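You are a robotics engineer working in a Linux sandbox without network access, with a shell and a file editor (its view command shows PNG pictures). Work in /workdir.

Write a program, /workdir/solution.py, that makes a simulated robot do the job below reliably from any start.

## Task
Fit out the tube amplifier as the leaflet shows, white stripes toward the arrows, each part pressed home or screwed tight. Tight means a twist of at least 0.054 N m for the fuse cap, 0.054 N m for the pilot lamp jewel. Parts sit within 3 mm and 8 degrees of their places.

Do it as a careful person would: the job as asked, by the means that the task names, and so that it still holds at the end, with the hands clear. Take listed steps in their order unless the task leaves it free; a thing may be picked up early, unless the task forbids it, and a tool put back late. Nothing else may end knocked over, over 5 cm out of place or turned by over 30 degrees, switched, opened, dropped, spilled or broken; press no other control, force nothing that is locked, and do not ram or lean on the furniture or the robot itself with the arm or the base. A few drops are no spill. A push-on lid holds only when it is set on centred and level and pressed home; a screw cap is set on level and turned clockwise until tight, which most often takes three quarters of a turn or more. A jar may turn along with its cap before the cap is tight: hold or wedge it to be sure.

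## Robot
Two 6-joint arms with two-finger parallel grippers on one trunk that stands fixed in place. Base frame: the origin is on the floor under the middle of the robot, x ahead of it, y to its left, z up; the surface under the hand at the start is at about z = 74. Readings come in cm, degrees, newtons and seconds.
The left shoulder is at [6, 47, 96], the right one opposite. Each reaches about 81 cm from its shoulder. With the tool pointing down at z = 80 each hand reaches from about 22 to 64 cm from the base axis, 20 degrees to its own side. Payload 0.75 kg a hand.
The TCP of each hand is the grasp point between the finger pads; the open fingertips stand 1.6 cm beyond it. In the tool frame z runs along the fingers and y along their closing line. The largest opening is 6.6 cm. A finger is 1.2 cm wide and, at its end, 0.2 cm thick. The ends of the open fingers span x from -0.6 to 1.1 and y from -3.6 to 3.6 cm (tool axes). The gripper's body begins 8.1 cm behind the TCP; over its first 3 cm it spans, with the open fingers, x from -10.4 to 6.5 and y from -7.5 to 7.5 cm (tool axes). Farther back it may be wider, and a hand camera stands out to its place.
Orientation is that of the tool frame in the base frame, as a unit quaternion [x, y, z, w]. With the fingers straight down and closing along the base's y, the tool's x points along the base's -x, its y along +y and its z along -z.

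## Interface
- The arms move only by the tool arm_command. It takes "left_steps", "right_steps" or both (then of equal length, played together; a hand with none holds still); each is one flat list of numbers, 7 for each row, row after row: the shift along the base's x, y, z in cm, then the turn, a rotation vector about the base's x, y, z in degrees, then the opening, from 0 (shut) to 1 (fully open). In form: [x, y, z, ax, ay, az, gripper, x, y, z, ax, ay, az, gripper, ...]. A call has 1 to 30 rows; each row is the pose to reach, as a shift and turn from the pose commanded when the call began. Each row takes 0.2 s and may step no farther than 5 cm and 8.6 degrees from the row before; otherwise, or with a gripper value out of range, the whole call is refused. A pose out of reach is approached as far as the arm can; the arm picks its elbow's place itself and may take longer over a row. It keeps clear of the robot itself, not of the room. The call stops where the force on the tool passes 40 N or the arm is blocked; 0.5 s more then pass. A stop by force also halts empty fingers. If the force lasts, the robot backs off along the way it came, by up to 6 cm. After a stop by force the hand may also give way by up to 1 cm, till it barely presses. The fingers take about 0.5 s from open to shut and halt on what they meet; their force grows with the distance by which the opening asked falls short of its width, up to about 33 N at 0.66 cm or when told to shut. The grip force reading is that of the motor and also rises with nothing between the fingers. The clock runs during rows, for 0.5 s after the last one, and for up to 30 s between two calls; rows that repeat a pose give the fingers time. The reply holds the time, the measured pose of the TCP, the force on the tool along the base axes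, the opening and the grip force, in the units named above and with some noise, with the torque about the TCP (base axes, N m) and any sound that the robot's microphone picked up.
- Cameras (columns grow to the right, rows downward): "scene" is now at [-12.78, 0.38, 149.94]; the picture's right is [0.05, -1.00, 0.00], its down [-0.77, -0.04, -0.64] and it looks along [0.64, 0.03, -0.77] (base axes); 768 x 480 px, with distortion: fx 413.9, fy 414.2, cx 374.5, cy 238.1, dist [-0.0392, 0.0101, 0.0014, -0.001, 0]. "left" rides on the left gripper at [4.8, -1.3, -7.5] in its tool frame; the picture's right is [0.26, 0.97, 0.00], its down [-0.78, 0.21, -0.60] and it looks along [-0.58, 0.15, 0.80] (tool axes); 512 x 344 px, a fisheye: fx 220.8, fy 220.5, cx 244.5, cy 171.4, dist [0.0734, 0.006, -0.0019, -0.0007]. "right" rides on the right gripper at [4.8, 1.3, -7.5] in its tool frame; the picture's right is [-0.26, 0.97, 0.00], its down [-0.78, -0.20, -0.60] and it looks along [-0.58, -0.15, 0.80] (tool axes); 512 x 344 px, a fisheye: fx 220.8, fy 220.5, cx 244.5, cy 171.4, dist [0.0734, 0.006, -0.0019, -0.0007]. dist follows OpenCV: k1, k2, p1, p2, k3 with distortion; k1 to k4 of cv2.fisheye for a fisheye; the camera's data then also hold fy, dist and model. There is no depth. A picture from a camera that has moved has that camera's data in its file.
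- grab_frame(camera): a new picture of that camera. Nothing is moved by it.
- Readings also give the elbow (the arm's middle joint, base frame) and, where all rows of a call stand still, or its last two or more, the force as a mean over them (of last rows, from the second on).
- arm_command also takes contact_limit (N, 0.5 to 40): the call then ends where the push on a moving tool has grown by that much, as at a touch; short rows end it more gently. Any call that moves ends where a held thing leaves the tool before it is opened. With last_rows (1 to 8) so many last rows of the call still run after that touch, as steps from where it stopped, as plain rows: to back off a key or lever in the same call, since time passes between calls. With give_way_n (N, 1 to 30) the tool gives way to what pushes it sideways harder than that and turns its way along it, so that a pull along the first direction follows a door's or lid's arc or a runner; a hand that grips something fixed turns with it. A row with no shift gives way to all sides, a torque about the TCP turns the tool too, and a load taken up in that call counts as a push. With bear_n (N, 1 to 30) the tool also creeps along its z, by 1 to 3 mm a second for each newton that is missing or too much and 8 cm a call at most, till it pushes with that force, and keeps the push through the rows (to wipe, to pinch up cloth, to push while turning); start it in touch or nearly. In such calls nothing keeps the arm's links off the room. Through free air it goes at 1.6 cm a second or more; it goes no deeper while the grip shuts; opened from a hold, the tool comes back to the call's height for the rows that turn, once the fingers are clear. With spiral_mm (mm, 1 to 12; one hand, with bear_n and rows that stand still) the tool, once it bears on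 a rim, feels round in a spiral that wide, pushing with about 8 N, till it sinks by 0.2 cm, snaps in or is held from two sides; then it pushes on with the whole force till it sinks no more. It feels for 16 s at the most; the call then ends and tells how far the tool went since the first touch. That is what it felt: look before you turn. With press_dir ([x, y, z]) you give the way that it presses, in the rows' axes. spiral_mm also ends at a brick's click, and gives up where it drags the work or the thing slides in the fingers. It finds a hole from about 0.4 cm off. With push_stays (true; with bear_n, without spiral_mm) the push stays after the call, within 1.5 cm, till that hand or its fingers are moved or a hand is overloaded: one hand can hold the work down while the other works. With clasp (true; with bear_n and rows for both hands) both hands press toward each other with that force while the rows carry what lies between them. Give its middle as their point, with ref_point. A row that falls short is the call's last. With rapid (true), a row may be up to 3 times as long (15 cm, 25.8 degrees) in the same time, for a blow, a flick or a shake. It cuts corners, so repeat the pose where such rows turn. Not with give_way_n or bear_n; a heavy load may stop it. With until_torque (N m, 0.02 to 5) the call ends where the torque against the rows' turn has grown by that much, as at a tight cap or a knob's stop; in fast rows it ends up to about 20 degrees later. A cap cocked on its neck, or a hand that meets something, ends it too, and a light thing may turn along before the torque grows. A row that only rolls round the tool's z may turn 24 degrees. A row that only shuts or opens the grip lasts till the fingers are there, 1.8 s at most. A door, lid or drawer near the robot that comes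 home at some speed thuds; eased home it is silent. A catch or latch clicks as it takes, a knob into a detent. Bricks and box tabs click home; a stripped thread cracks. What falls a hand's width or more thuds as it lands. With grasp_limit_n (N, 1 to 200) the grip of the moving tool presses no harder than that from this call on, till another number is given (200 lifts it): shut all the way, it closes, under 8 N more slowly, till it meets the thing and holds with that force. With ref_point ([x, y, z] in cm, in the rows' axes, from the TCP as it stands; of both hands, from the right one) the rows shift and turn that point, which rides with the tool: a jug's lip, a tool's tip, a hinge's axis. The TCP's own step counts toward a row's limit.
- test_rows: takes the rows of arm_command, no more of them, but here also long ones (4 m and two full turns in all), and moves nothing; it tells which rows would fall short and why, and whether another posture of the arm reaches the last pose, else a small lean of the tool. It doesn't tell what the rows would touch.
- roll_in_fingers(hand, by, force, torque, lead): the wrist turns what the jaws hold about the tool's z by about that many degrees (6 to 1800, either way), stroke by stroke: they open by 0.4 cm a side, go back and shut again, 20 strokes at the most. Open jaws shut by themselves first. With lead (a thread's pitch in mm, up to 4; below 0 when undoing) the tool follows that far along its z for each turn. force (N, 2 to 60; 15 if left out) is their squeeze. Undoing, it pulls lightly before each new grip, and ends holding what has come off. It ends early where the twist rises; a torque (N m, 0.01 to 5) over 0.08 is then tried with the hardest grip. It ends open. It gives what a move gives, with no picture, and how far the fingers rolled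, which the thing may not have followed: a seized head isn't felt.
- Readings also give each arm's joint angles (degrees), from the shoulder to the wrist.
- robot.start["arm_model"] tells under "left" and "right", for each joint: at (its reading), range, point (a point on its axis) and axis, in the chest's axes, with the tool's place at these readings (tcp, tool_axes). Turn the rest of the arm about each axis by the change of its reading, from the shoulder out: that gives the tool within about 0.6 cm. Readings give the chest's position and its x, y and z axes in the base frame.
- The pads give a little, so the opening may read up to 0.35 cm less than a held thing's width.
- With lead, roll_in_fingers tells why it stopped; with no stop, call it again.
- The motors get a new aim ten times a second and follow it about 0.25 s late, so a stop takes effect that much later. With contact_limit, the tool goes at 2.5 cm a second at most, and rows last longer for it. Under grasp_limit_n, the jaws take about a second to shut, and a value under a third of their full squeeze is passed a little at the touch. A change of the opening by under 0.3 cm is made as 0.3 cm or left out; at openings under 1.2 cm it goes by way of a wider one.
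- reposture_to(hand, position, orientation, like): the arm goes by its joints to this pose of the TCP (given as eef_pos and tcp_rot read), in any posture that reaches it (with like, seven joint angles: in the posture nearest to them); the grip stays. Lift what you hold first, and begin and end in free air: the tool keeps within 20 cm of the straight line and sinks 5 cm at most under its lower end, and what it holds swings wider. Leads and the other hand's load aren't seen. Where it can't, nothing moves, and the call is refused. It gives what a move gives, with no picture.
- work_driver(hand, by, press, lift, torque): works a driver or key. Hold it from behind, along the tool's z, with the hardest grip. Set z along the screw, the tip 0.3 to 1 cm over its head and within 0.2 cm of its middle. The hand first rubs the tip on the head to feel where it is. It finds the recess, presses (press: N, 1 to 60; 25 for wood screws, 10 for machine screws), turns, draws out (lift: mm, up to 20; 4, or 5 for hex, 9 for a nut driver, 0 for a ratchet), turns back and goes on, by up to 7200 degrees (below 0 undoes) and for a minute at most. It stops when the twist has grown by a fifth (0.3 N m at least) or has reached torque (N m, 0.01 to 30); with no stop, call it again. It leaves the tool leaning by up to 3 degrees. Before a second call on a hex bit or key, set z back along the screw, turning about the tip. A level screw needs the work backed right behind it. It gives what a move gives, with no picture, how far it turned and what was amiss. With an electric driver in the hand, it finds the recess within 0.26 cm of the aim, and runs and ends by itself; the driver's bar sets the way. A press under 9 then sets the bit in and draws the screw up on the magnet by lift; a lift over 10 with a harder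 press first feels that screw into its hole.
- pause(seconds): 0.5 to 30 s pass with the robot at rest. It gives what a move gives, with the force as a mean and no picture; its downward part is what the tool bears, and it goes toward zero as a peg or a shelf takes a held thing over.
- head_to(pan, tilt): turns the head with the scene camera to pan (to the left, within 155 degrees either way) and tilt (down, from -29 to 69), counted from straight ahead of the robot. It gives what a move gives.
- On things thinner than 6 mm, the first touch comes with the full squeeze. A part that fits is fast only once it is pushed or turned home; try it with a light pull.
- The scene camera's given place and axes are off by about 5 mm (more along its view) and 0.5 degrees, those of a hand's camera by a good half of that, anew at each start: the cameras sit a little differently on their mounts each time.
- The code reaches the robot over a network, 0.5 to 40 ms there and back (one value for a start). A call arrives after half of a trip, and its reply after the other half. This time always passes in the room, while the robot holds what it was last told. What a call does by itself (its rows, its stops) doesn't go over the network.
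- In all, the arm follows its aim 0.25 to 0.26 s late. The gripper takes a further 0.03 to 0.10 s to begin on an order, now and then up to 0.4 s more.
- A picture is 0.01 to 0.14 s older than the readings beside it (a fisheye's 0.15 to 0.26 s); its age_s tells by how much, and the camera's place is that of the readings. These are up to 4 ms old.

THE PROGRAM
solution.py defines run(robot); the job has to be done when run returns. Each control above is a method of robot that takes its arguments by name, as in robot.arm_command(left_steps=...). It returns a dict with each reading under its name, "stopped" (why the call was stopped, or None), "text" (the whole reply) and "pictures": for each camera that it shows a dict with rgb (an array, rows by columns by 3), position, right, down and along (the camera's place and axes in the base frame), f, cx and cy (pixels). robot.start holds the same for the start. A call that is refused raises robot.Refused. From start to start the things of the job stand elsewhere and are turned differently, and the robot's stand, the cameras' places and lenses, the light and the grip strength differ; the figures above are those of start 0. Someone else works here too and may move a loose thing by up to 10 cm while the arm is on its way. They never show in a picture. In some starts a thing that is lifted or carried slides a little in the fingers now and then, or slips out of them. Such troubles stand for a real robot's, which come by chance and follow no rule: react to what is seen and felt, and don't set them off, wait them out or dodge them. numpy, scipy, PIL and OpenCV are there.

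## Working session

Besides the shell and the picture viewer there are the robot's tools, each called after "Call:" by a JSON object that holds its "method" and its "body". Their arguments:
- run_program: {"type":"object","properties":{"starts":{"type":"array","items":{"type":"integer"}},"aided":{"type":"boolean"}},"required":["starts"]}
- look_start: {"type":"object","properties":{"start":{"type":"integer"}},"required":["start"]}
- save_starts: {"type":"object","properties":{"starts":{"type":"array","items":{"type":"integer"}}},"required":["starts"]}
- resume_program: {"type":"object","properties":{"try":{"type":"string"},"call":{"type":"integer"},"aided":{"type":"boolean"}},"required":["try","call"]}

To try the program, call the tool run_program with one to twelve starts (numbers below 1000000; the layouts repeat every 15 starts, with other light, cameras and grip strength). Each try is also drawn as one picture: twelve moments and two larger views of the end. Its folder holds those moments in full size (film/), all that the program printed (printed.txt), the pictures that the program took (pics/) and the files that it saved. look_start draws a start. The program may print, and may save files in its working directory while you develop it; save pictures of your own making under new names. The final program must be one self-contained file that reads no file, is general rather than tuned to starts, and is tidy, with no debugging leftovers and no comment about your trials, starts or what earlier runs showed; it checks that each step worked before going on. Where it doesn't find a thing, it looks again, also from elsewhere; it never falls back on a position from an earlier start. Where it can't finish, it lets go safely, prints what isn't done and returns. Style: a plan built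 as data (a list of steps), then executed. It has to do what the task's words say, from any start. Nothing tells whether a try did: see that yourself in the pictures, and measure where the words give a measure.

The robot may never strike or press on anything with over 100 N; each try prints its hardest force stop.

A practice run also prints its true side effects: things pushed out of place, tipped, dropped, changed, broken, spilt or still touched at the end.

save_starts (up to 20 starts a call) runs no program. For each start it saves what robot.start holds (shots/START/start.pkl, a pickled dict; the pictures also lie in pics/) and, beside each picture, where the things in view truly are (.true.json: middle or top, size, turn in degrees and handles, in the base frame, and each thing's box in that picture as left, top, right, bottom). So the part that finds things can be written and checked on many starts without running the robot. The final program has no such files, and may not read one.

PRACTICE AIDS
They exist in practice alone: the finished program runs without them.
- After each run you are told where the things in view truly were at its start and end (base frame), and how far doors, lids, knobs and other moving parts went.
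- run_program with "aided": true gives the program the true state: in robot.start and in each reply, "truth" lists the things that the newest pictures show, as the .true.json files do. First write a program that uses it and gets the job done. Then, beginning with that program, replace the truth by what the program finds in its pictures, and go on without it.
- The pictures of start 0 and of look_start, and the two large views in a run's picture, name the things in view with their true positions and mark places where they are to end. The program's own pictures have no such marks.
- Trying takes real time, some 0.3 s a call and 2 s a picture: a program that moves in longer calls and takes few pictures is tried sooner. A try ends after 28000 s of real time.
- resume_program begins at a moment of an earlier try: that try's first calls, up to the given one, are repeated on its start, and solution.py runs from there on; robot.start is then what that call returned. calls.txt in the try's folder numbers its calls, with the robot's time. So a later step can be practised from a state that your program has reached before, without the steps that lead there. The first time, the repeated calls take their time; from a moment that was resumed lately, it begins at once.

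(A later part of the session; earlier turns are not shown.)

```bash
cd /workdir && ls -la . src dev && cat src/10_base.py src/20_chassis.py
```

```text
.:
total 76
drwxr-xr-x  9 agent agent  4096 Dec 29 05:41 .
drwxr-xr-x 22 root  root   4096 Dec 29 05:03 ..
-rwxr-xr-x  1 agent agent   296 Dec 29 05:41 build.sh
drwxr-xr-x  2 agent agent  4096 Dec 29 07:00 dev
drwxr-xr-x  2 agent agent  4096 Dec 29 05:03 pics
drwxr-xr-x 25 agent agent  4096 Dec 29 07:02 runs
drwxr-xr-x 17 agent agent  4096 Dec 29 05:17 shots
-rw-r--r--  1 agent agent 31671 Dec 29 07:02 solution.py
drwxr-xr-x  2 agent agent  4096 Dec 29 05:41 src
drwxr-xr-x  3 agent agent  4096 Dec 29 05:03 start0
drwxr-xr-x  2 agent agent  4096 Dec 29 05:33 v

dev:
total 126764
drwxr-xr-x 2 agent agent     4096 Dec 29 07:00 .
drwxr-xr-x 9 agent agent     4096 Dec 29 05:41 ..
-rw-r--r-- 1 agent agent     4735 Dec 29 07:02 aid.py
-rw-r--r-- 1 agent agent 64797954 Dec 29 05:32 ba.pkl
-rw-r--r-- 1 agent agent     4766 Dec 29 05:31 ba.py
-rw-r--r-- 1 agent agent 64267670 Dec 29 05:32 ba2.pkl
-rw-r--r-- 1 agent agent     1003 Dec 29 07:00 band.py
-rw-r--r-- 1 agent agent   581111 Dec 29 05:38 cal.pkl
-rw-r--r-- 1 agent agent     2111 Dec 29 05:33 cal.py
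-rw-r--r-- 1 agent agent     1135 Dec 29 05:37 cal2.py
-rw-r--r-- 1 agent agent     1206 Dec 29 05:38 cal3.py
-rw-r--r-- 1 agent agent     3197 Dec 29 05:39 cam.py
-rw-r--r-- 1 agent agent      695 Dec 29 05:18 e1.py
-rw-r--r-- 1 agent agent     1266 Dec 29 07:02 e10.py
-rw-r--r-- 1 agent agent     1828 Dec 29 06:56 e11.py
-rw-r--r-- 1 agent agent     1467 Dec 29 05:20 e2.py
-rw-r--r-- 1 agent agent     1330 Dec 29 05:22 e3.py
-rw-r--r-- 1 agent agent     1006 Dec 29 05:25 e4.py
-rw-r--r-- 1 agent agent      874 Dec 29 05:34 e5.py
-rw-r--r-- 1 agent agent     2831 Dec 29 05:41 e6.py
-rw-r--r-- 1 agent agent     1647 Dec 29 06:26 e7.py
-rw-r--r-- 1 agent agent     1008 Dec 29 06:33 e8.py
-rw-r--r-- 1 agent agent      890 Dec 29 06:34 e9.py
-rw-r--r-- 1 agent agent     1570 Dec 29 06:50 harness.py
-rw-r--r-- 1 agent agent     1149 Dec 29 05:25 kin.py
-rw-r--r-- 1 agent agent    24100 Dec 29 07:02 lib.py
-rw-r--r-- 1 agent agent     2417 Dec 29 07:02 logs.py
-rw-r--r-- 1 agent agent      620 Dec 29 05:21 mont.py
-rw-r--r-- 1 agent agent     1616 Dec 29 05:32 mosaic.py
-rw-r--r-- 1 agent agent     1702 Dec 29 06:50 st.py
-rw-r--r-- 1 agent agent      255 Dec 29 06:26 state.py
-rw-r--r-- 1 agent agent     1021 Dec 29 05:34 t1.py
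-rw-r--r-- 1 agent agent     1473 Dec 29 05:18 xlib.py
-rw-r--r-- 1 agent agent     1729 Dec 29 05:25 xlib2.py

src:
total 40
drwxr-xr-x 2 agent agent  4096 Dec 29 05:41 .
drwxr-xr-x 9 agent agent  4096 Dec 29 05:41 ..
-rw-r--r-- 1 agent agent  5098 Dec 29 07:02 10_base.py
-rw-r--r-- 1 agent agent  5298 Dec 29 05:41 20_chassis.py
-rw-r--r-- 1 agent agent 13704 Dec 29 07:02 30_arm.py
"""Fit out the tube amplifier as its leaflet shows.

Lengths are in cm, angles in radians unless a name says otherwise. Poses are 4 x 4 matrices.
"""
import itertools
import re
from dataclasses import dataclass

import cv2
import numpy as np
from scipy.optimize import least_squares
from scipy.spatial.transform import Rotation

rad = np.radians
norm = np.linalg.norm
UP = np.array([0.0, 0.0, 1.0])


class Trouble(Exception):
    """A step did not work out."""


# ---------------------------------------------------------------- geometry

def rot_z(angle):
    c, s = np.cos(angle), np.sin(angle)
    return np.array([[c, -s, 0.0], [s, c, 0.0], [0.0, 0.0, 1.0]])


def rot_y(angle):
    c, s = np.cos(angle), np.sin(angle)
    return np.array([[c, 0.0, s], [0.0, 1.0, 0.0], [-s, 0.0, c]])


def rot_vec(vector):
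    return cv2.Rodrigues(np.array(vector, float))[0]


def vec_of(matrix):
    return Rotation.from_matrix(matrix).as_rotvec()


def pose(place=(0, 0, 0), turn=None):
    result = np.eye(4)
    result[:3, 3] = place
    if turn is not None:
        result[:3, :3] = turn
    return result


def inverse(frame):
    return pose(-frame[:3, :3].T @ frame[:3, 3], frame[:3, :3].T)


def apply(frame, points):
    return np.asarray(points, float) @ frame[:3, :3].T + frame[:3, 3]


def nudged(frame, step):
    """The frame shifted by step[:3] and turned about its own origin by step[3:]."""
    return pose(frame[:3, 3] + step[:3], rot_vec(step[3:]) @ frame[:3, :3])


def difference(frame, origin):
    """The step that nudges origin into frame."""
    return np.r_[frame[:3, 3] - origin[:3, 3], vec_of(frame[:3, :3] @ origin[:3, :3].T)]


def raised(frame, height):
    return pose(frame[:3, 3] + height * UP, frame[:3, :3])


def wrap(angle):
    return (angle + np.pi) % (2 * np.pi) - np.pi


def yaw_of(frame):
    return np.arctan2(frame[1, 0], frame[0, 0])


def tool_pose(place, heading, lean=0.0):
    """Fingers down, their tips swung out by lean toward heading; they close across the heading."""
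    return pose(place, rot_z(heading) @ rot_y(np.pi - lean))


# ---------------------------------------------------------------- pictures

class Picture:
    """A camera's picture, with the best known pose of that camera (x right, y down, z along)."""

    def __init__(self, data):
        self.rgb = np.asarray(data["rgb"], np.float32)
        self.gray = self.rgb.mean(axis=2)
        self.focal = np.array([data["f"], data.get("fy", data["f"])])
        self.centre = np.array([data["cx"], data["cy"]])
        self.dist = np.array(data.get("dist", np.zeros(5)), float)
        self.fisheye = data.get("model") == "fisheye"
        axes = np.array([data["right"], data["down"], data["along"]], float).T
        self.pose = pose(data["position"], Rotation.from_matrix(axes).as_matrix())

    def project(self, points, camera=None):
        camera = self.pose if camera is None else camera
        local = (np.asarray(points, float) - camera[:3, 3]) @ camera[:3, :3]
        k = self.dist
        if self.fisheye:
            radius = np.maximum(np.hypot(local[..., 0], local[..., 1]), 1e-9)
            angle = np.arctan2(radius, local[..., 2])
            a2 = np.minimum(angle * angle, 2.5)
            bent = angle * (1 + a2 * (k[0] + a2 * (k[1] + a2 * (k[2] + a2 * k[3]))))
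            return local[..., :2] * (bent / radius)[..., None] * self.focal + self.centre
        depth = np.maximum(local[..., 2], 1e-3)
        x, y = local[..., 0] / depth, local[..., 1] / depth
        r2 = np.minimum(x * x + y * y, 4.0)
        radial = 1 + r2 * (k[0] + r2 * (k[1] + r2 * k[4]))
        bent = np.stack([x * radial + 2 * k[2] * x * y + k[3] * (r2 + 2 * x * x),
                         y * radial + 2 * k[3] * x * y + k[2] * (r2 + 2 * y * y)], -1)
        return bent * self.focal + self.centre

    def inside(self, pixels, margin=2):
        height, width = self.gray.shape
        u, v = pixels[..., 0], pixels[..., 1]
        within = (u > margin) & (u < width - 1 - margin) & (v > margin) & (v < height - 1 - margin)
        if self.fisheye:
            within &= np.hypot(u - width / 2, v - height / 2) < 0.485 * width
        return within

    def read(self, pixels, image=None):
        """The image's values at an array of pixel positions."""
        image = self.gray if image is None else image
        grid = pixels.reshape(-1, pixels.shape[-2], 2).astype(np.float32)
        values = cv2.remap(image, grid, None, cv2.INTER_CUBIC, borderMode=cv2.BORDER_REPLICATE)
        return values.reshape(pixels.shape[:-1] + image.shape[2:])


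def summit(scores):
    """Where a score map peaks, as (column, row) from its middle, and how high; None at its border."""
    row, col = np.unravel_index(np.argmax(scores), scores.shape)
    if not (0 < row < scores.shape[0] - 1 and 0 < col < scores.shape[1] - 1):
        return None, 0.0
    fine = [(a - c) / (2 * (a - 2 * b + c) - 1e-9)
            for a, b, c in (scores[row, col - 1:col + 2], scores[row - 1:row + 2, col])]
    return np.array([col, row]) + fine - (np.array(scores.shape[::-1]) - 1) / 2, scores[row, col]


# ---------------------------------------------------------------- the chassis
# Its frame lies in the middle of the top plate: x to the right, y to the back, z up.

TABLE_Z = 74.0
PLATE_Z = TABLE_Z + 5.6
CHASSIS_HALF = (18.0, 11.5)
OCTALS = [(-14.5 + 5.8 * i, 1.0, 1.57) for i in range(6)] + [(12.2, -4.4, 1.57)]
NOVALS = [(x, -4.4, 1.0) for x in (-11.6, -5.8, 0.0)]
FUSE_HOLDER = (5.8, -4.4, 2.1)
SHAFTS = [(x, -8.8, 1.4) for x in (2.5, 8.5, 14.5)]
LAMP = (-15.1, -8.8, 0.8)
MARKS = ([("octal", place) for place in OCTALS] + [("noval", place) for place in NOVALS]
         + [("arrow", (x, y - 2.225, 0)) for x, y, _ in OCTALS]
         + [("arrow", (x, y - 2.03, 0)) for x, y, _ in NOVALS]
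         + [("dot", (x + 1.9 * np.sin(a), y + 1.9 * np.cos(a), 0))
            for x, y, _ in SHAFTS for a in rad(27 * np.arange(-5, 6))])
MARK_SCALE = 20


def mark_pattern(kind):
    """How a mark looks from above, at MARK_SCALE pixels a cm."""
    half = round(MARK_SCALE * {"octal": 1.15, "noval": 0.85, "arrow": 0.5, "dot": 0.35}[kind])
    size = 2 * half + 1
    line = (np.arange(4 * size) - (4 * size - 1) / 2) / (4 * MARK_SCALE)
    x, y = np.meshgrid(line, line)

    def holes(circle, radius, degrees):
        return np.any([np.hypot(x - circle * np.cos(a), y - circle * np.sin(a)) < radius
                       for a in rad(degrees)], axis=0)

    if kind == "octal":
        shade = np.where(np.hypot(x, y) < 1.55, 1.0, 0.4)
        shade[holes(0.87, 0.17, 22.5 + 45 * np.arange(8)) | (np.hypot(x, y) < 0.43)] = 0
        shade[(abs(x) < 0.13) & (y < 0) & (y > -0.55)] = 0
    elif kind == "noval":
        shade = np.where(np.hypot(x, y) < 1.15, 1.0, 0.5)
        shade[holes(0.6, 0.09, 36 * np.arange(1, 10) - 90)] = 0
    elif kind == "arrow":
        shade = (y > -0.3) & (abs(x) < 0.7 * (0.3 - y))
    else:
        shade = np.hypot(x, y) < 0.11
    return cv2.resize(shade.astype(np.float32), (size, size), interpolation=cv2.INTER_AREA)


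PATTERNS = {kind: mark_pattern(kind) for kind in ("octal", "noval", "arrow", "dot")}


def match_mark(picture, camera, kind, place, window):
    """How well a mark fits round its place, for a camera posed in the chassis frame; None if unseen."""
    pixels = picture.project(np.array(place) + np.array([[0, 0, 0], [0.1, 0, 0], [0, 0.1, 0]]), camera)
    sharpness = np.linalg.svd(10 * (pixels[1:] - pixels[0]))[1]
    if not picture.inside(pixels[0], 4) or sharpness[1] < (6.0 if kind in ("dot", "noval") else 2.0):
        return None
    pattern = cv2.GaussianBlur(PATTERNS[kind], (0, 0), 0.8 * MARK_SCALE / np.sqrt(sharpness.prod()),
                               borderType=cv2.BORDER_REPLICATE)
    half = len(pattern) // 2 + round(window * MARK_SCALE)
    line = np.arange(-half, half + 1) / MARK_SCALE
    x, y = np.meshgrid(line, line)
    patch = picture.read(picture.project(np.stack([x, y, 0 * x], -1) + place, camera))
    return cv2.matchTemplate(patch, pattern, cv2.TM_CCOEFF_NORMED)


def slide_onto_marks(picture, camera, window):
    """The camera pose shifted level so that the large marks fit best."""
    votes = np.zeros((2 * round(window * MARK_SCALE) + 1,) * 2, np.float32)
    for kind, place in MARKS:
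        scores = match_mark(picture, camera, kind, place, window) if kind in ("octal", "arrow") else None
        if scores is not None:
            slack = np.ones((1 + 2 * round(1.6 * window),) * 2)
            votes += cv2.dilate(np.clip(scores - 0.6, 0, 1), slack) * (2 if kind == "octal" else 1)
    shift, _ = summit(cv2.GaussianBlur(votes, (0, 0), 3))
    return camera if shift is None else nudged(camera, np.r_[-shift / MARK_SCALE, 0, 0, 0, 0])


@dataclass
class Fix:
    """A camera's pose in the chassis frame, as the marks in one picture give it."""
    camera: np.ndarray
    information: np.ndarray
    marks: int


def fix_on_chassis(picture, guess, spread, turn_spread, search=0.0):
    """Locate a camera by the marks on the chassis, from a guess that is good to about the spreads."""
    camera = slide_onto_marks(picture, guess, search) if search else guess
    guess = camera
    prior = np.r_[[1 / spread] * 3, [1 / turn_spread] * 3]
    for window in (0.9, 0.5, 0.3, 0.25) if turn_spread > rad(1) else (0.4, 0.25):
        places, pixels, large = [], [], 0
        for kind, place in MARKS:
            if kind in ("noval", "dot") and window > 0.4:
                continue
            scores = match_mark(picture, camera, kind, place, window)
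            shift, score = (None, 0) if scores is None else summit(scores)
            if score > (0.8 if kind == "dot" else 0.77):
                places.append(place)
                pixels.append(picture.project(place + np.r_[shift / MARK_SCALE, 0], camera))
                large += kind != "dot"
        if len(places) < 4 or large < 2:
            return None

        def misfit(step):
            seen = picture.project(places, nudged(guess, step)) - pixels
            return np.r_[seen.ravel() / 0.25, step * prior]

        fit = least_squares(misfit, difference(camera, guess), loss="soft_l1", x_scale=1 / prior)
        camera = nudged(guess, fit.x)
    good = norm(fit.fun[:-6].reshape(-1, 2), axis=1) < 3
    if good.sum() < max(4, 0.6 * len(good)):
        return None
    return Fix(camera, fit.jac.T @ fit.jac, int(good.sum()))
```

```bash
cd /workdir && cat src/30_arm.py && cat build.sh dev/aid.py dev/harness.py
```

```text
# ---------------------------------------------------------------- the arms

SHOULDERS = {"left": np.array([6.0, 47.0, 96.0]), "right": np.array([6.0, -47.0, 96.0])}
UPPER_ARM, FOREARM, HAND = np.array([6.0, 0.0, 30.0]), 30.0, 20.0
FULL_OPENING = 6.6
JOINT_LOW = rad([-170, -100, 22, -170, -100, -170])
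JOINT_HIGH = rad([170, 68, 170, 170, 120, 170])
JITTER_ONWARD = rad([0.04, 0.08, 0.15, 0.14, 0.14, 0.2])
JITTER_BACK = rad([0.06, 0.25, 0.27, 0.18, 0.18, 0.25])
STIFFNESS = np.array([180.0, 265.0, 330.0, 50.0, 95.0, 20.0])
ERROR_SPREAD = np.r_[rad([1.5, 1, 1, 3, 3, 4]), [0.15] * 3, rad([0.3, 0.3]), [0.45] * 3, rad([0.3] * 3)]
VIEW_NOISE = np.r_[[0.04] * 3, rad([0.08, 0.12, 0.08])]


def forward(joints):
    """The tool's pose from the shoulder, for waist, shoulder, elbow, roll, pitch and tool roll."""
    upper = rot_z(joints[0]) @ rot_y(joints[1])
    fore = upper @ rot_y(joints[2])
    turn = fore @ rot_z(joints[3]) @ rot_y(joints[4]) @ rot_z(joints[5])
    return pose(upper @ UPPER_ARM + FOREARM * fore[:, 2] + HAND * turn[:, 2], turn)


def backward(tool):
    """The joints for a tool pose from the shoulder, elbow up and wrist bent down; None out of reach."""
    wrist = tool[:3, 3] - HAND * tool[:3, 2]
    span, upper = norm(wrist), norm(UPPER_ARM)
    if not 8 < span < upper + FOREARM:
        return None
    crook = np.arctan2(UPPER_ARM[0], UPPER_ARM[2])
    bend = np.arccos((span ** 2 - upper ** 2 - FOREARM ** 2) / (2 * upper * FOREARM))
    waist = np.arctan2(wrist[1], wrist[0])
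    shoulder = (np.arccos(wrist[2] / span) - crook
                - np.arctan2(FOREARM * np.sin(bend), upper + FOREARM * np.cos(bend)))
    rest = (rot_z(waist) @ rot_y(shoulder + bend + crook)).T @ tool[:3, :3]
    return np.array([waist, shoulder, bend + crook, np.arctan2(rest[1, 2], rest[0, 2]),
                     np.arccos(np.clip(rest[2, 2], -1, 1)), np.arctan2(rest[2, 1], -rest[2, 0])])


def lead(joints, way):
    """How far the aims have to lead joints that move this way (+1, -1, or 0 to rest): sag and friction."""
    upper = rot_y(joints[1])
    fore = upper @ rot_y(joints[2])
    on_elbow = 0.65 * fore[0, 2] + 0.25 * (fore @ rot_z(joints[3]) @ rot_y(joints[4]))[0, 2]
    on_shoulder = on_elbow + (upper @ UPPER_ARM)[0] / FOREARM
    sag = np.array([0, 0.03 + 1.07 * on_shoulder, 0.73 * on_elbow - 0.13, 0, 0.07, 0])
    friction = np.array([0.13, 0.38 + 0.59 * on_shoulder, 0.25 + 0.25 * on_elbow, 0.13, 0.19, 0.15])
    return rad(way * friction - sag)


class Arm:
    """One arm. Its poses are true ones: the readings corrected by what the calibration found.

    errors holds the joints' offsets, the shoulder's shift and tilt, and the camera's shift and turn.
    aim holds the joints that are commanded, way the direction in which each was driven last.
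    """

    def __init__(self, robot, side):
        self.robot, self.side = robot, side
        self.sign = 1 if side == "left" else -1
        self.errors = np.zeros(len(ERROR_SPREAD))
        self.sounds = []
        self.take(robot.start)
        self.aim, self.way, self.grip = self.joints.copy(), np.zeros(6), FULL_OPENING
        self.mount = inverse(self.read_pose) @ Picture(robot.start["pictures"][side]).pose

    def take(self, reply):
        """Keep this arm's readings from a reply."""
        self.reply = reply
        self.read_pose = pose(reply[self.side + "_eef_pos"],
                              Rotation.from_quat(reply[self.side + "_tcp_rot"]).as_matrix())
        self.joints = backward(pose(-SHOULDERS[self.side]) @ self.read_pose)
        if self.joints is None:
            self.joints = rad(np.delete(reply[self.side + "_joint angles"], 2))
            self.joints[[0, 3, 5]] *= -self.sign
        self.opening = reply[self.side + "_opening"]
        self.force = np.array(reply[self.side + "_wrist_force"])
        self.sounds += re.findall(r"heard: (.*)", reply["text"])

    def shoulder(self, errors):
        return pose(SHOULDERS[self.side] + errors[6:9], rot_vec([*errors[9:11], 0]))

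    def tool_at(self, joints, errors=None):
        errors = self.errors if errors is None else errors
        return self.shoulder(errors) @ forward(joints + errors[:6])

    def camera_in_tool(self, errors=None):
        return nudged(self.mount, (self.errors if errors is None else errors)[11:])

    @property
    def tool(self):
        return self.tool_at(self.joints)

    def joints_for(self, tool):
        """The joint readings at which the tool has this pose; None where it can't."""
        joints = backward(inverse(self.shoulder(self.errors)) @ tool)
        if joints is None:
            return None
        joints -= self.errors[:6]
        return joints if np.all((joints > JOINT_LOW) & (joints < JOINT_HIGH)) else None

    def effect(self, point):
        """How a point that rides with the tool shifts and turns with each joint."""
        here = self.tool @ pose(point)
        return np.array([difference(self.tool_at(self.joints + 1e-4 * axis) @ pose(point), here) / 1e-4
                         for axis in np.eye(6)]).T

    def look(self):
        """A new picture of the hand's camera, posed by the arm's model."""
        picture = Picture(self.robot.grab_frame(camera=self.side)["pictures"][self.side])
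        picture.joints, picture.tool, picture.opening = self.joints, self.tool, self.opening
        picture.pose = picture.tool @ self.camera_in_tool()
        return picture

    def swing_to(self, joints):
        """Go by the joints through free air. This also pins down which pose is commanded."""
        self.aim, self.way = joints + lead(joints, 0), np.zeros(6)
        tool, like = forward(self.aim), np.degrees(self.aim)
        like[[0, 3, 5]] *= -self.sign
        self.take(self.robot.reposture_to(
            hand=self.side, position=(tool[:3, 3] + SHOULDERS[self.side]).tolist(),
            orientation=Rotation.from_matrix(tool[:3, :3]).as_quat().tolist(), like=np.insert(like, 2, 0).tolist()))

    def send(self, aims, rest=0, grip=None, pace=4.5, **options):
        """Drive through a list of joint aims, then rest for so many rows; False if that is cut short."""
        if grip is not None:
            self.grip = grip
        rows = []
        for start, aim in zip([self.aim, *aims], aims):
            for count in itertools.count(1):
                between = np.linspace(start, aim, count + 1)
                steps = np.array([difference(forward(b), forward(a)) for a, b in zip(between, between[1:])])
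                if norm(steps[:, :3], axis=1).max() < pace and norm(steps[:, 3:], axis=1).max() < rad(8):
                    break
            rows += list(between[1:])
        rows += rows[-1:] * rest
        for first in range(0, len(rows), 30):
            origin, numbers = forward(self.aim), []
            for self.aim in rows[first:first + 30]:
                step = difference(forward(self.aim), origin)
                numbers += [*step[:3], *np.degrees(step[3:]), np.clip(self.grip / FULL_OPENING, 0, 1)]
            self.take(self.robot.arm_command(**{self.side + "_steps": [float(v) for v in numbers]}, **options))
            if self.reply["stopped"]:
                self.aim, self.way = self.joints.copy(), np.zeros(6)
                return False
        return True

    def set_grip(self, opening, **options):
        return self.send([self.aim], 3, opening, **options)

    def relax(self):
        """Command the pose that the arm is in, so that it neither pushes nor creeps."""
        self.way = np.zeros(6)
        return self.send([self.joints + lead(self.joints, 0)], 1, pace=1.5)

    def line_to(self, *tools, pace=3.0, rest=1, grip=None):
        """Move the tool in straight lines through these poses, by about pace cm a row."""
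        path, last = [], self.tool
        for tool in tools:
            step = difference(tool, last)
            count = int(max(norm(step[:3]) / pace, norm(step[3:]) / rad(min(6.5, 6 * pace)))) + 1
            path += [self.joints_for(nudged(last, step * (i + 1) / count)) for i in range(count)]
            last = tool
        if path[-1] is None:
            raise Trouble(f"the {self.side} arm can't reach there")
        path = [self.joints] + [joints for joints in path if joints is not None]
        aims = []
        for before, joints in zip(path, path[1:]):
            self.way = np.clip((joints - before) / rad(0.03), -1, 1)
            if not aims and pace < 1.5:
                aims += [before + lead(before, 0.8 * self.way)] * 2
            aims.append(joints + lead(joints, self.way))
        return self.send(aims, rest, grip)

    def step_toward(self, tool, point, across, height):
        """One step that puts a point of the tool in place while as few joints as can be have to break loose."""
        weights = 1 / np.r_[across, across, height, rad([1.2] * 3)]
        wanted = difference(tool @ pose(point), self.tool @ pose(point)) * weights
        effect = self.effect(point) * weights[:, None]
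        best = (np.inf, None)
        for chosen in itertools.product((False, True), repeat=6):
            chosen, change = np.array(chosen), np.zeros(6)
            if chosen.any():
                part = effect[:, chosen]
                change[chosen] = np.linalg.solve(part.T @ part + np.eye(chosen.sum()) / rad(3) ** 2, part.T @ wanted)
                jitter = norm(effect, axis=0) * np.where(change * self.way > 0, JITTER_ONWARD, JITTER_BACK)
                cost = np.sum((effect @ change - wanted) ** 2) + 0.7 * np.sum(jitter[chosen] ** 2)
                best = min(best, (cost, change), key=lambda entry: entry[0])
        change = best[1]
        onward, way = change * self.way >= 0, np.where(change == 0, self.way, np.sign(change))
        onward &= (change == 0) | (abs(self.way) == 1)
        self.way = way
        return self.send([np.where(onward, self.aim, self.joints + lead(self.joints, way)) + change], 2)

    def settle(self, tool, point, across=0.07, height=0.35, tries=6):
        """Creep up on a tool pose till a point that rides with the tool is within the tolerances."""
        for attempt in range(tries):
            off = apply(self.tool, point) - apply(tool, point)
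            if (norm(off[:2]) < across * (1 + 0.15 * attempt) and abs(off[2]) < height
                    and norm(difference(self.tool, tool)[3:]) < rad(1.8)):
                break
            self.step_toward(tool, point, across, height)

    def height_over(self, tool, point):
        return apply(self.tool, point)[2] - apply(tool, point)[2]

    def lower(self, tool, point, free, step=0.35):
        """Lower a point along the plumb line to its place, or till it is stopped; tells how high it is left.

        It is steered closely only while it is more than free over its place; below, what it meets may guide it.
        """
        stalls = 0
        height = self.height_over(tool, point)
        while height > 0.1 and stalls < 2:
            drop = min(step, height)
            aside = apply(self.tool, point) - apply(raised(tool, height), point)
            aside *= min(1.0, 0.2 / (norm(aside) + 1e-9)) if height < free else 0.0
            if not self.step_toward(pose(aside) @ raised(tool, height - drop), point, 0.06, 0.1):
                stalls = 2
            before, height = height, self.height_over(tool, point)
            stalls = stalls + 1 if before - height < 0.3 * drop else 0
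        return height

    def press(self, tool, point, force, enough=-9.0, step=5.0):
        """Push straight down, ever harder up to force (N) or till the point is only enough over its place."""
        upright, start = self.tool, self.height_over(tool, point)
        weights = 1 / np.r_[[0.05] * 3, rad([0.5] * 3)]
        effect = self.effect(point)
        follow = np.linalg.solve((effect.T * weights ** 2) @ effect + np.eye(6) / rad(4) ** 2, effect.T * weights ** 2)
        strain = -0.01 * effect[2] / STIFFNESS
        trim, heights = lead(self.joints, np.sign(np.round(-follow[:, 2], 3))), [start]
        for newtons in np.arange(step, force + 0.1, step):
            change = follow @ difference(raised(upright, heights[-1] - start) @ pose(point), self.tool @ pose(point))
            trim += 0.6 * change * [1, 0, 0, 1, 1, 0]
            moved = self.send([self.joints + change + trim + newtons * strain], 2, pace=0.6)
            heights.append(self.height_over(tool, point))
            if not moved or heights[-1] < enough:
                break
        self.relax()
        return heights


def calibrate(views, chassis):
    """Fit the arms' errors and the chassis pose to views of the chassis: (arm, joints, fix) each."""
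    arms = list(dict.fromkeys(view[0] for view in views))
    size = len(ERROR_SPREAD)
    weights = [np.linalg.cholesky(np.linalg.inv(np.linalg.inv(fix.information) + np.diag(VIEW_NOISE ** 2))).T
               for _, _, fix in views]

    def unpack(values):
        errors = {arm: values[3 + i * size:3 + (i + 1) * size] * ERROR_SPREAD for i, arm in enumerate(arms)}
        return errors, nudged(chassis, [values[0], values[1], 0, 0, 0, rad(1.5) * values[2]])

    def misfit(values):
        errors, frame = unpack(values)
        mounts = {arm: arm.camera_in_tool(errors[arm]) for arm in arms}
        return np.concatenate([values] + [
            weight @ difference(inverse(frame) @ arm.tool_at(joints, errors[arm]) @ mounts[arm], fix.camera)
            for weight, (arm, joints, fix) in zip(weights, views)])

    start = np.concatenate([np.zeros(3)] + [arm.errors / ERROR_SPREAD for arm in arms])
    errors, frame = unpack(least_squares(misfit, start, loss="soft_l1", f_scale=2.5, ftol=1e-4).x)
    for arm in arms:
        arm.errors = errors[arm]
    return frame


#!/bin/bash
# usage: build.sh [experiment.py]  -> dev build ; build.sh final -> final
cd /workdir
if [ "$1" = final ]; then cat src/*.py > solution.py; else cat src/*.py "$@" dev/harness.py > solution.py; fi
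cat src/*.py > dev/lib.py
python3 -c "import ast;ast.parse(open('solution.py').read())"
PAD=np.array([0.3,0,1.0])
def true_thing(robot,name,near=None):
    c=[t for t in (robot.truth or []) if name in t['name']]
    if near is not None: c.sort(key=lambda t:norm(np.array(t['centre'])[:len(near)]-near))
    return c[0] if c else None
def tell(robot,name,near,tag=''):
    t=true_thing(robot,name,near); print('   TRUTH',tag,t and {k:t[k] for k in('centre','yaw','tilt','foot_top_z')})
    return t
def calib(robot,sides=('left','right')):
    arms={s:Arm(robot,s) for s in SHOULDERS}
    t=true_thing(robot,'chassis'); C=pose([*t['centre'][:2],PLATE_Z],rot_z(rad(t['yaw'])))
    for a in arms.values(): a.swing_to(a.joints_for(tool_pose([28,a.sign*36,104],0)))
    views=[]
    for a in [arms[s] for s in sides]:
        s=a.sign; a.line_to(tool_pose([42,s*22,98],0,rad(15)))
        for (x,y,z),hd,ln in [((-10,-6,14),20,10),((-8,-7,11),55,5),((-4,-9,11),45,35),((-13,-6,12),-10,30),((-16,-4,12),30,-10),((-15,-6,10),75,20),((-8,-9,9),10,10),((-12,-8,15),35,40)]:
            T=tool_pose(apply(C,[s*x,y,z]),-s*rad(hd),rad(ln))
            while a.joints_for(T) is None: T[:2,3]+=(SHOULDERS[a.side]-T[:3,3])[:2]*0.02
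            a.line_to(T,rest=2); p=a.look()
            f=fix_on_chassis(p,inverse(C)@p.pose,1.0,rad(3),2.5)
            if f: views.append((a,p.joints,f)); C=calibrate(views,C)
        a.line_to(tool_pose([42,s*22,98],0,rad(15)),tool_pose([28,s*36,104],0))
    if len(sides)==1:
        a=arms[sides[0]]; sh=SHOULDERS[a.side]; u=C[:2,3]-sh[:2]; v=np.array(t['centre'][:2])-sh[:2]
        w=np.arctan2(v[1],v[0])-np.arctan2(u[1],u[0]); a.errors[0]+=w; C=pose(sh)@pose(turn=rot_z(w))@pose(-sh)@C
        r=np.array(t['centre'][:2])-C[:2,3]; a.errors[6:8]+=r; C[:2,3]+=r; print('gauge',np.degrees(w),r)
    print(C[:3,3],np.degrees(yaw_of(C)),len(views))
    return arms,C
def grip_pose(point,heading,lean):
    return tool_pose(point,heading,lean)@pose(-PAD)
def save_state(robot,arms,C,**more):
    robot.note('state',({s:(a.errors,a.mount,a.aim,a.way,a.grip) for s,a in arms.items()},C,more)); print('state at',robot.n)
def show(a,T,pt,tag):
    print(tag,'off',apply(a.tool,pt)-apply(T,pt),'rot',np.degrees(difference(a.tool,T)[3:]),'e',np.degrees(a.joints-a.aim),'F',a.force,'op',a.opening,a.reply[a.side+'_finger_force'],extras(a.reply))

def restore(robot):
    import pickle,base64
    st,C,more=(pickle.loads(base64.b64decode(STATE))+({},))[:3]; arms={}
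    for s in st:
        a=arms[s]=Arm.__new__(Arm); a.robot=robot; a.side=s; a.sign=1 if s=='left' else -1
        a.errors,a.mount,a.aim,a.way,a.grip=(tuple(st[s])+(6.6,))[:5]; a.sounds=[]; a.take(robot.start)
    return arms,C,more

def tr(t): return t and ' '.join('%s %s'%(k,t[k]) for k in('centre','yaw','tilt','foot_top_z'))
def a_pick(robot,a,name,near,heading,lean,zg,opening,grip=0,**kw):
    G=grip_pose([*near,zg],heading,lean); a.line_to(raised(G,14),grip=opening); a.line_to(raised(G,6)); a.look()
    t=true_thing(robot,name,near)
    if t is None or norm(np.array(t['centre'][:2])-near)>6: print([(t['name'],t['centre']) for t in robot.truth])
    print('PICK',t['name'],t['size'],tr(t)); xy=np.array(t['centre'][:2])+[.15,0]
    G=grip_pose([*xy,zg],heading,lean); a.line_to(raised(G,3),pace=1.5); a.line_to(raised(G,1.2),pace=.7); a.settle(raised(G,1),PAD); h=a.lower(G,PAD,0,0.5); a.settle(G,PAD); a.look()
    a.set_grip(grip,**kw); a.set_grip(grip); show(a,G,PAD,' closed')
    held=inverse(a.tool)@pose([*xy,t['foot_top_z'][0]])
    a.line_to(raised(a.tool,3),pace=0.7); a.look(); print('  lifted',tr(true_thing(robot,name,xy)),apply(a.tool@held,[0,0,0]))
    a.line_to(raised(G,14)); return held,t
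def a_place(robot,a,name,held,t,spot,yaw,zc,force,enough=-9,off=(0,0),opening=None,depth=2.0):
    """spot xy, zc: height of foot at first contact"""
    T=pose([*spot[:2],zc],rot_z(yaw))@inverse(held); pt=held[:3,3]
    a.line_to(raised(T,9),raised(T,2.5)); a.line_to(raised(T,1.3),pace=.5,rest=2); a.settle(raised(T,1.1),pt); a.look()
    u=true_thing(robot,name,spot[:2]); print('  hover',tr(u),'model',apply(a.tool,pt),'spot',spot)
    if u and norm(np.array(u['centre'][:2])-spot[:2])<1:
        d=np.array(u['centre'][:2])+[.15,0]-apply(a.tool,pt)[:2]; T=nudged(T,[*(off-d),0,0,0,0]); a.settle(raised(T,1.0),pt)
    T=raised(T,-depth); h=a.lower(T,pt,depth+0.3); a.look(); show(a,T,pt,'  lowered'); print('   ',tr(true_thing(robot,name,spot[:2])))
    if force:
        n=robot.n; hs=a.press(T,pt,force,enough); a.look(); print('  press',np.array(hs)-depth); show(a,T,pt,'  pressed'); print('   ',tr(true_thing(robot,name,spot[:2])))
    if opening:
        a.set_grip(opening); a.line_to(raised(a.tool,4),pace=1); a.look(); print('  END',tr(true_thing(robot,name,spot[:2]))); a.line_to(raised(a.tool,8))
    return T


# ---- development harness
import pickle as _pickle, traceback as _tb, time as _time, zlib as _zlib
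np.set_printoptions(precision=2,suppress=True,linewidth=200)
class _Rec:
    def __init__(s,r):
        s._r=r; s.start=r.start; s.Refused=r.Refused; s.n=0; s.truth=r.start.get('truth'); s.f=open('log.pkl','wb'); s._put('start',{},r.start)
    def _put(s,name,kw,rep):
        rep=dict(rep); rep['pictures']={c:{**p,'rgb':None} for c,p in rep.get('pictures',{}).items()}
        _pickle.dump((s.n,name,kw,rep),s.f); s.f.flush()
    def note(s,name,obj): _pickle.dump((s.n,'note:'+name,None,obj),s.f); s.f.flush()
    def __getattr__(s,name):
        def f(**kw):
            s.n+=1; rep=getattr(s._r,name)(**kw); s._put(name,kw,rep)
            if name!='grab_frame' and extras(rep).replace('stops so far','').count(':')>int('stops so far' in rep['text']) and 'truth' not in extras(rep): print('   [%d]'%s.n,extras(rep)[:300])
            if 'truth' in rep: s.truth=rep['truth']
            return rep
        return f
    def __reduce__(s): return (int,())
def extras(rep):
    std=('eef_pos','tcp_rot','wrist_force','moment','opening','finger_force','joint angles','elbow','chest','head pan','clock','joints allow','mean force')
    return ' | '.join(l for l in rep['text'].split('\n') if not any(k in l.split(':')[0] for k in std))
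_run=run
def run(robot):
    r=_Rec(robot); t=_time.time()
    try: _run(r)
    except Exception: _tb.print_exc(file=__import__('sys').stdout)
    print('real time %.0f, cpu %.0f, calls %d'%(_time.time()-t,_time.process_time(),r.n))
```

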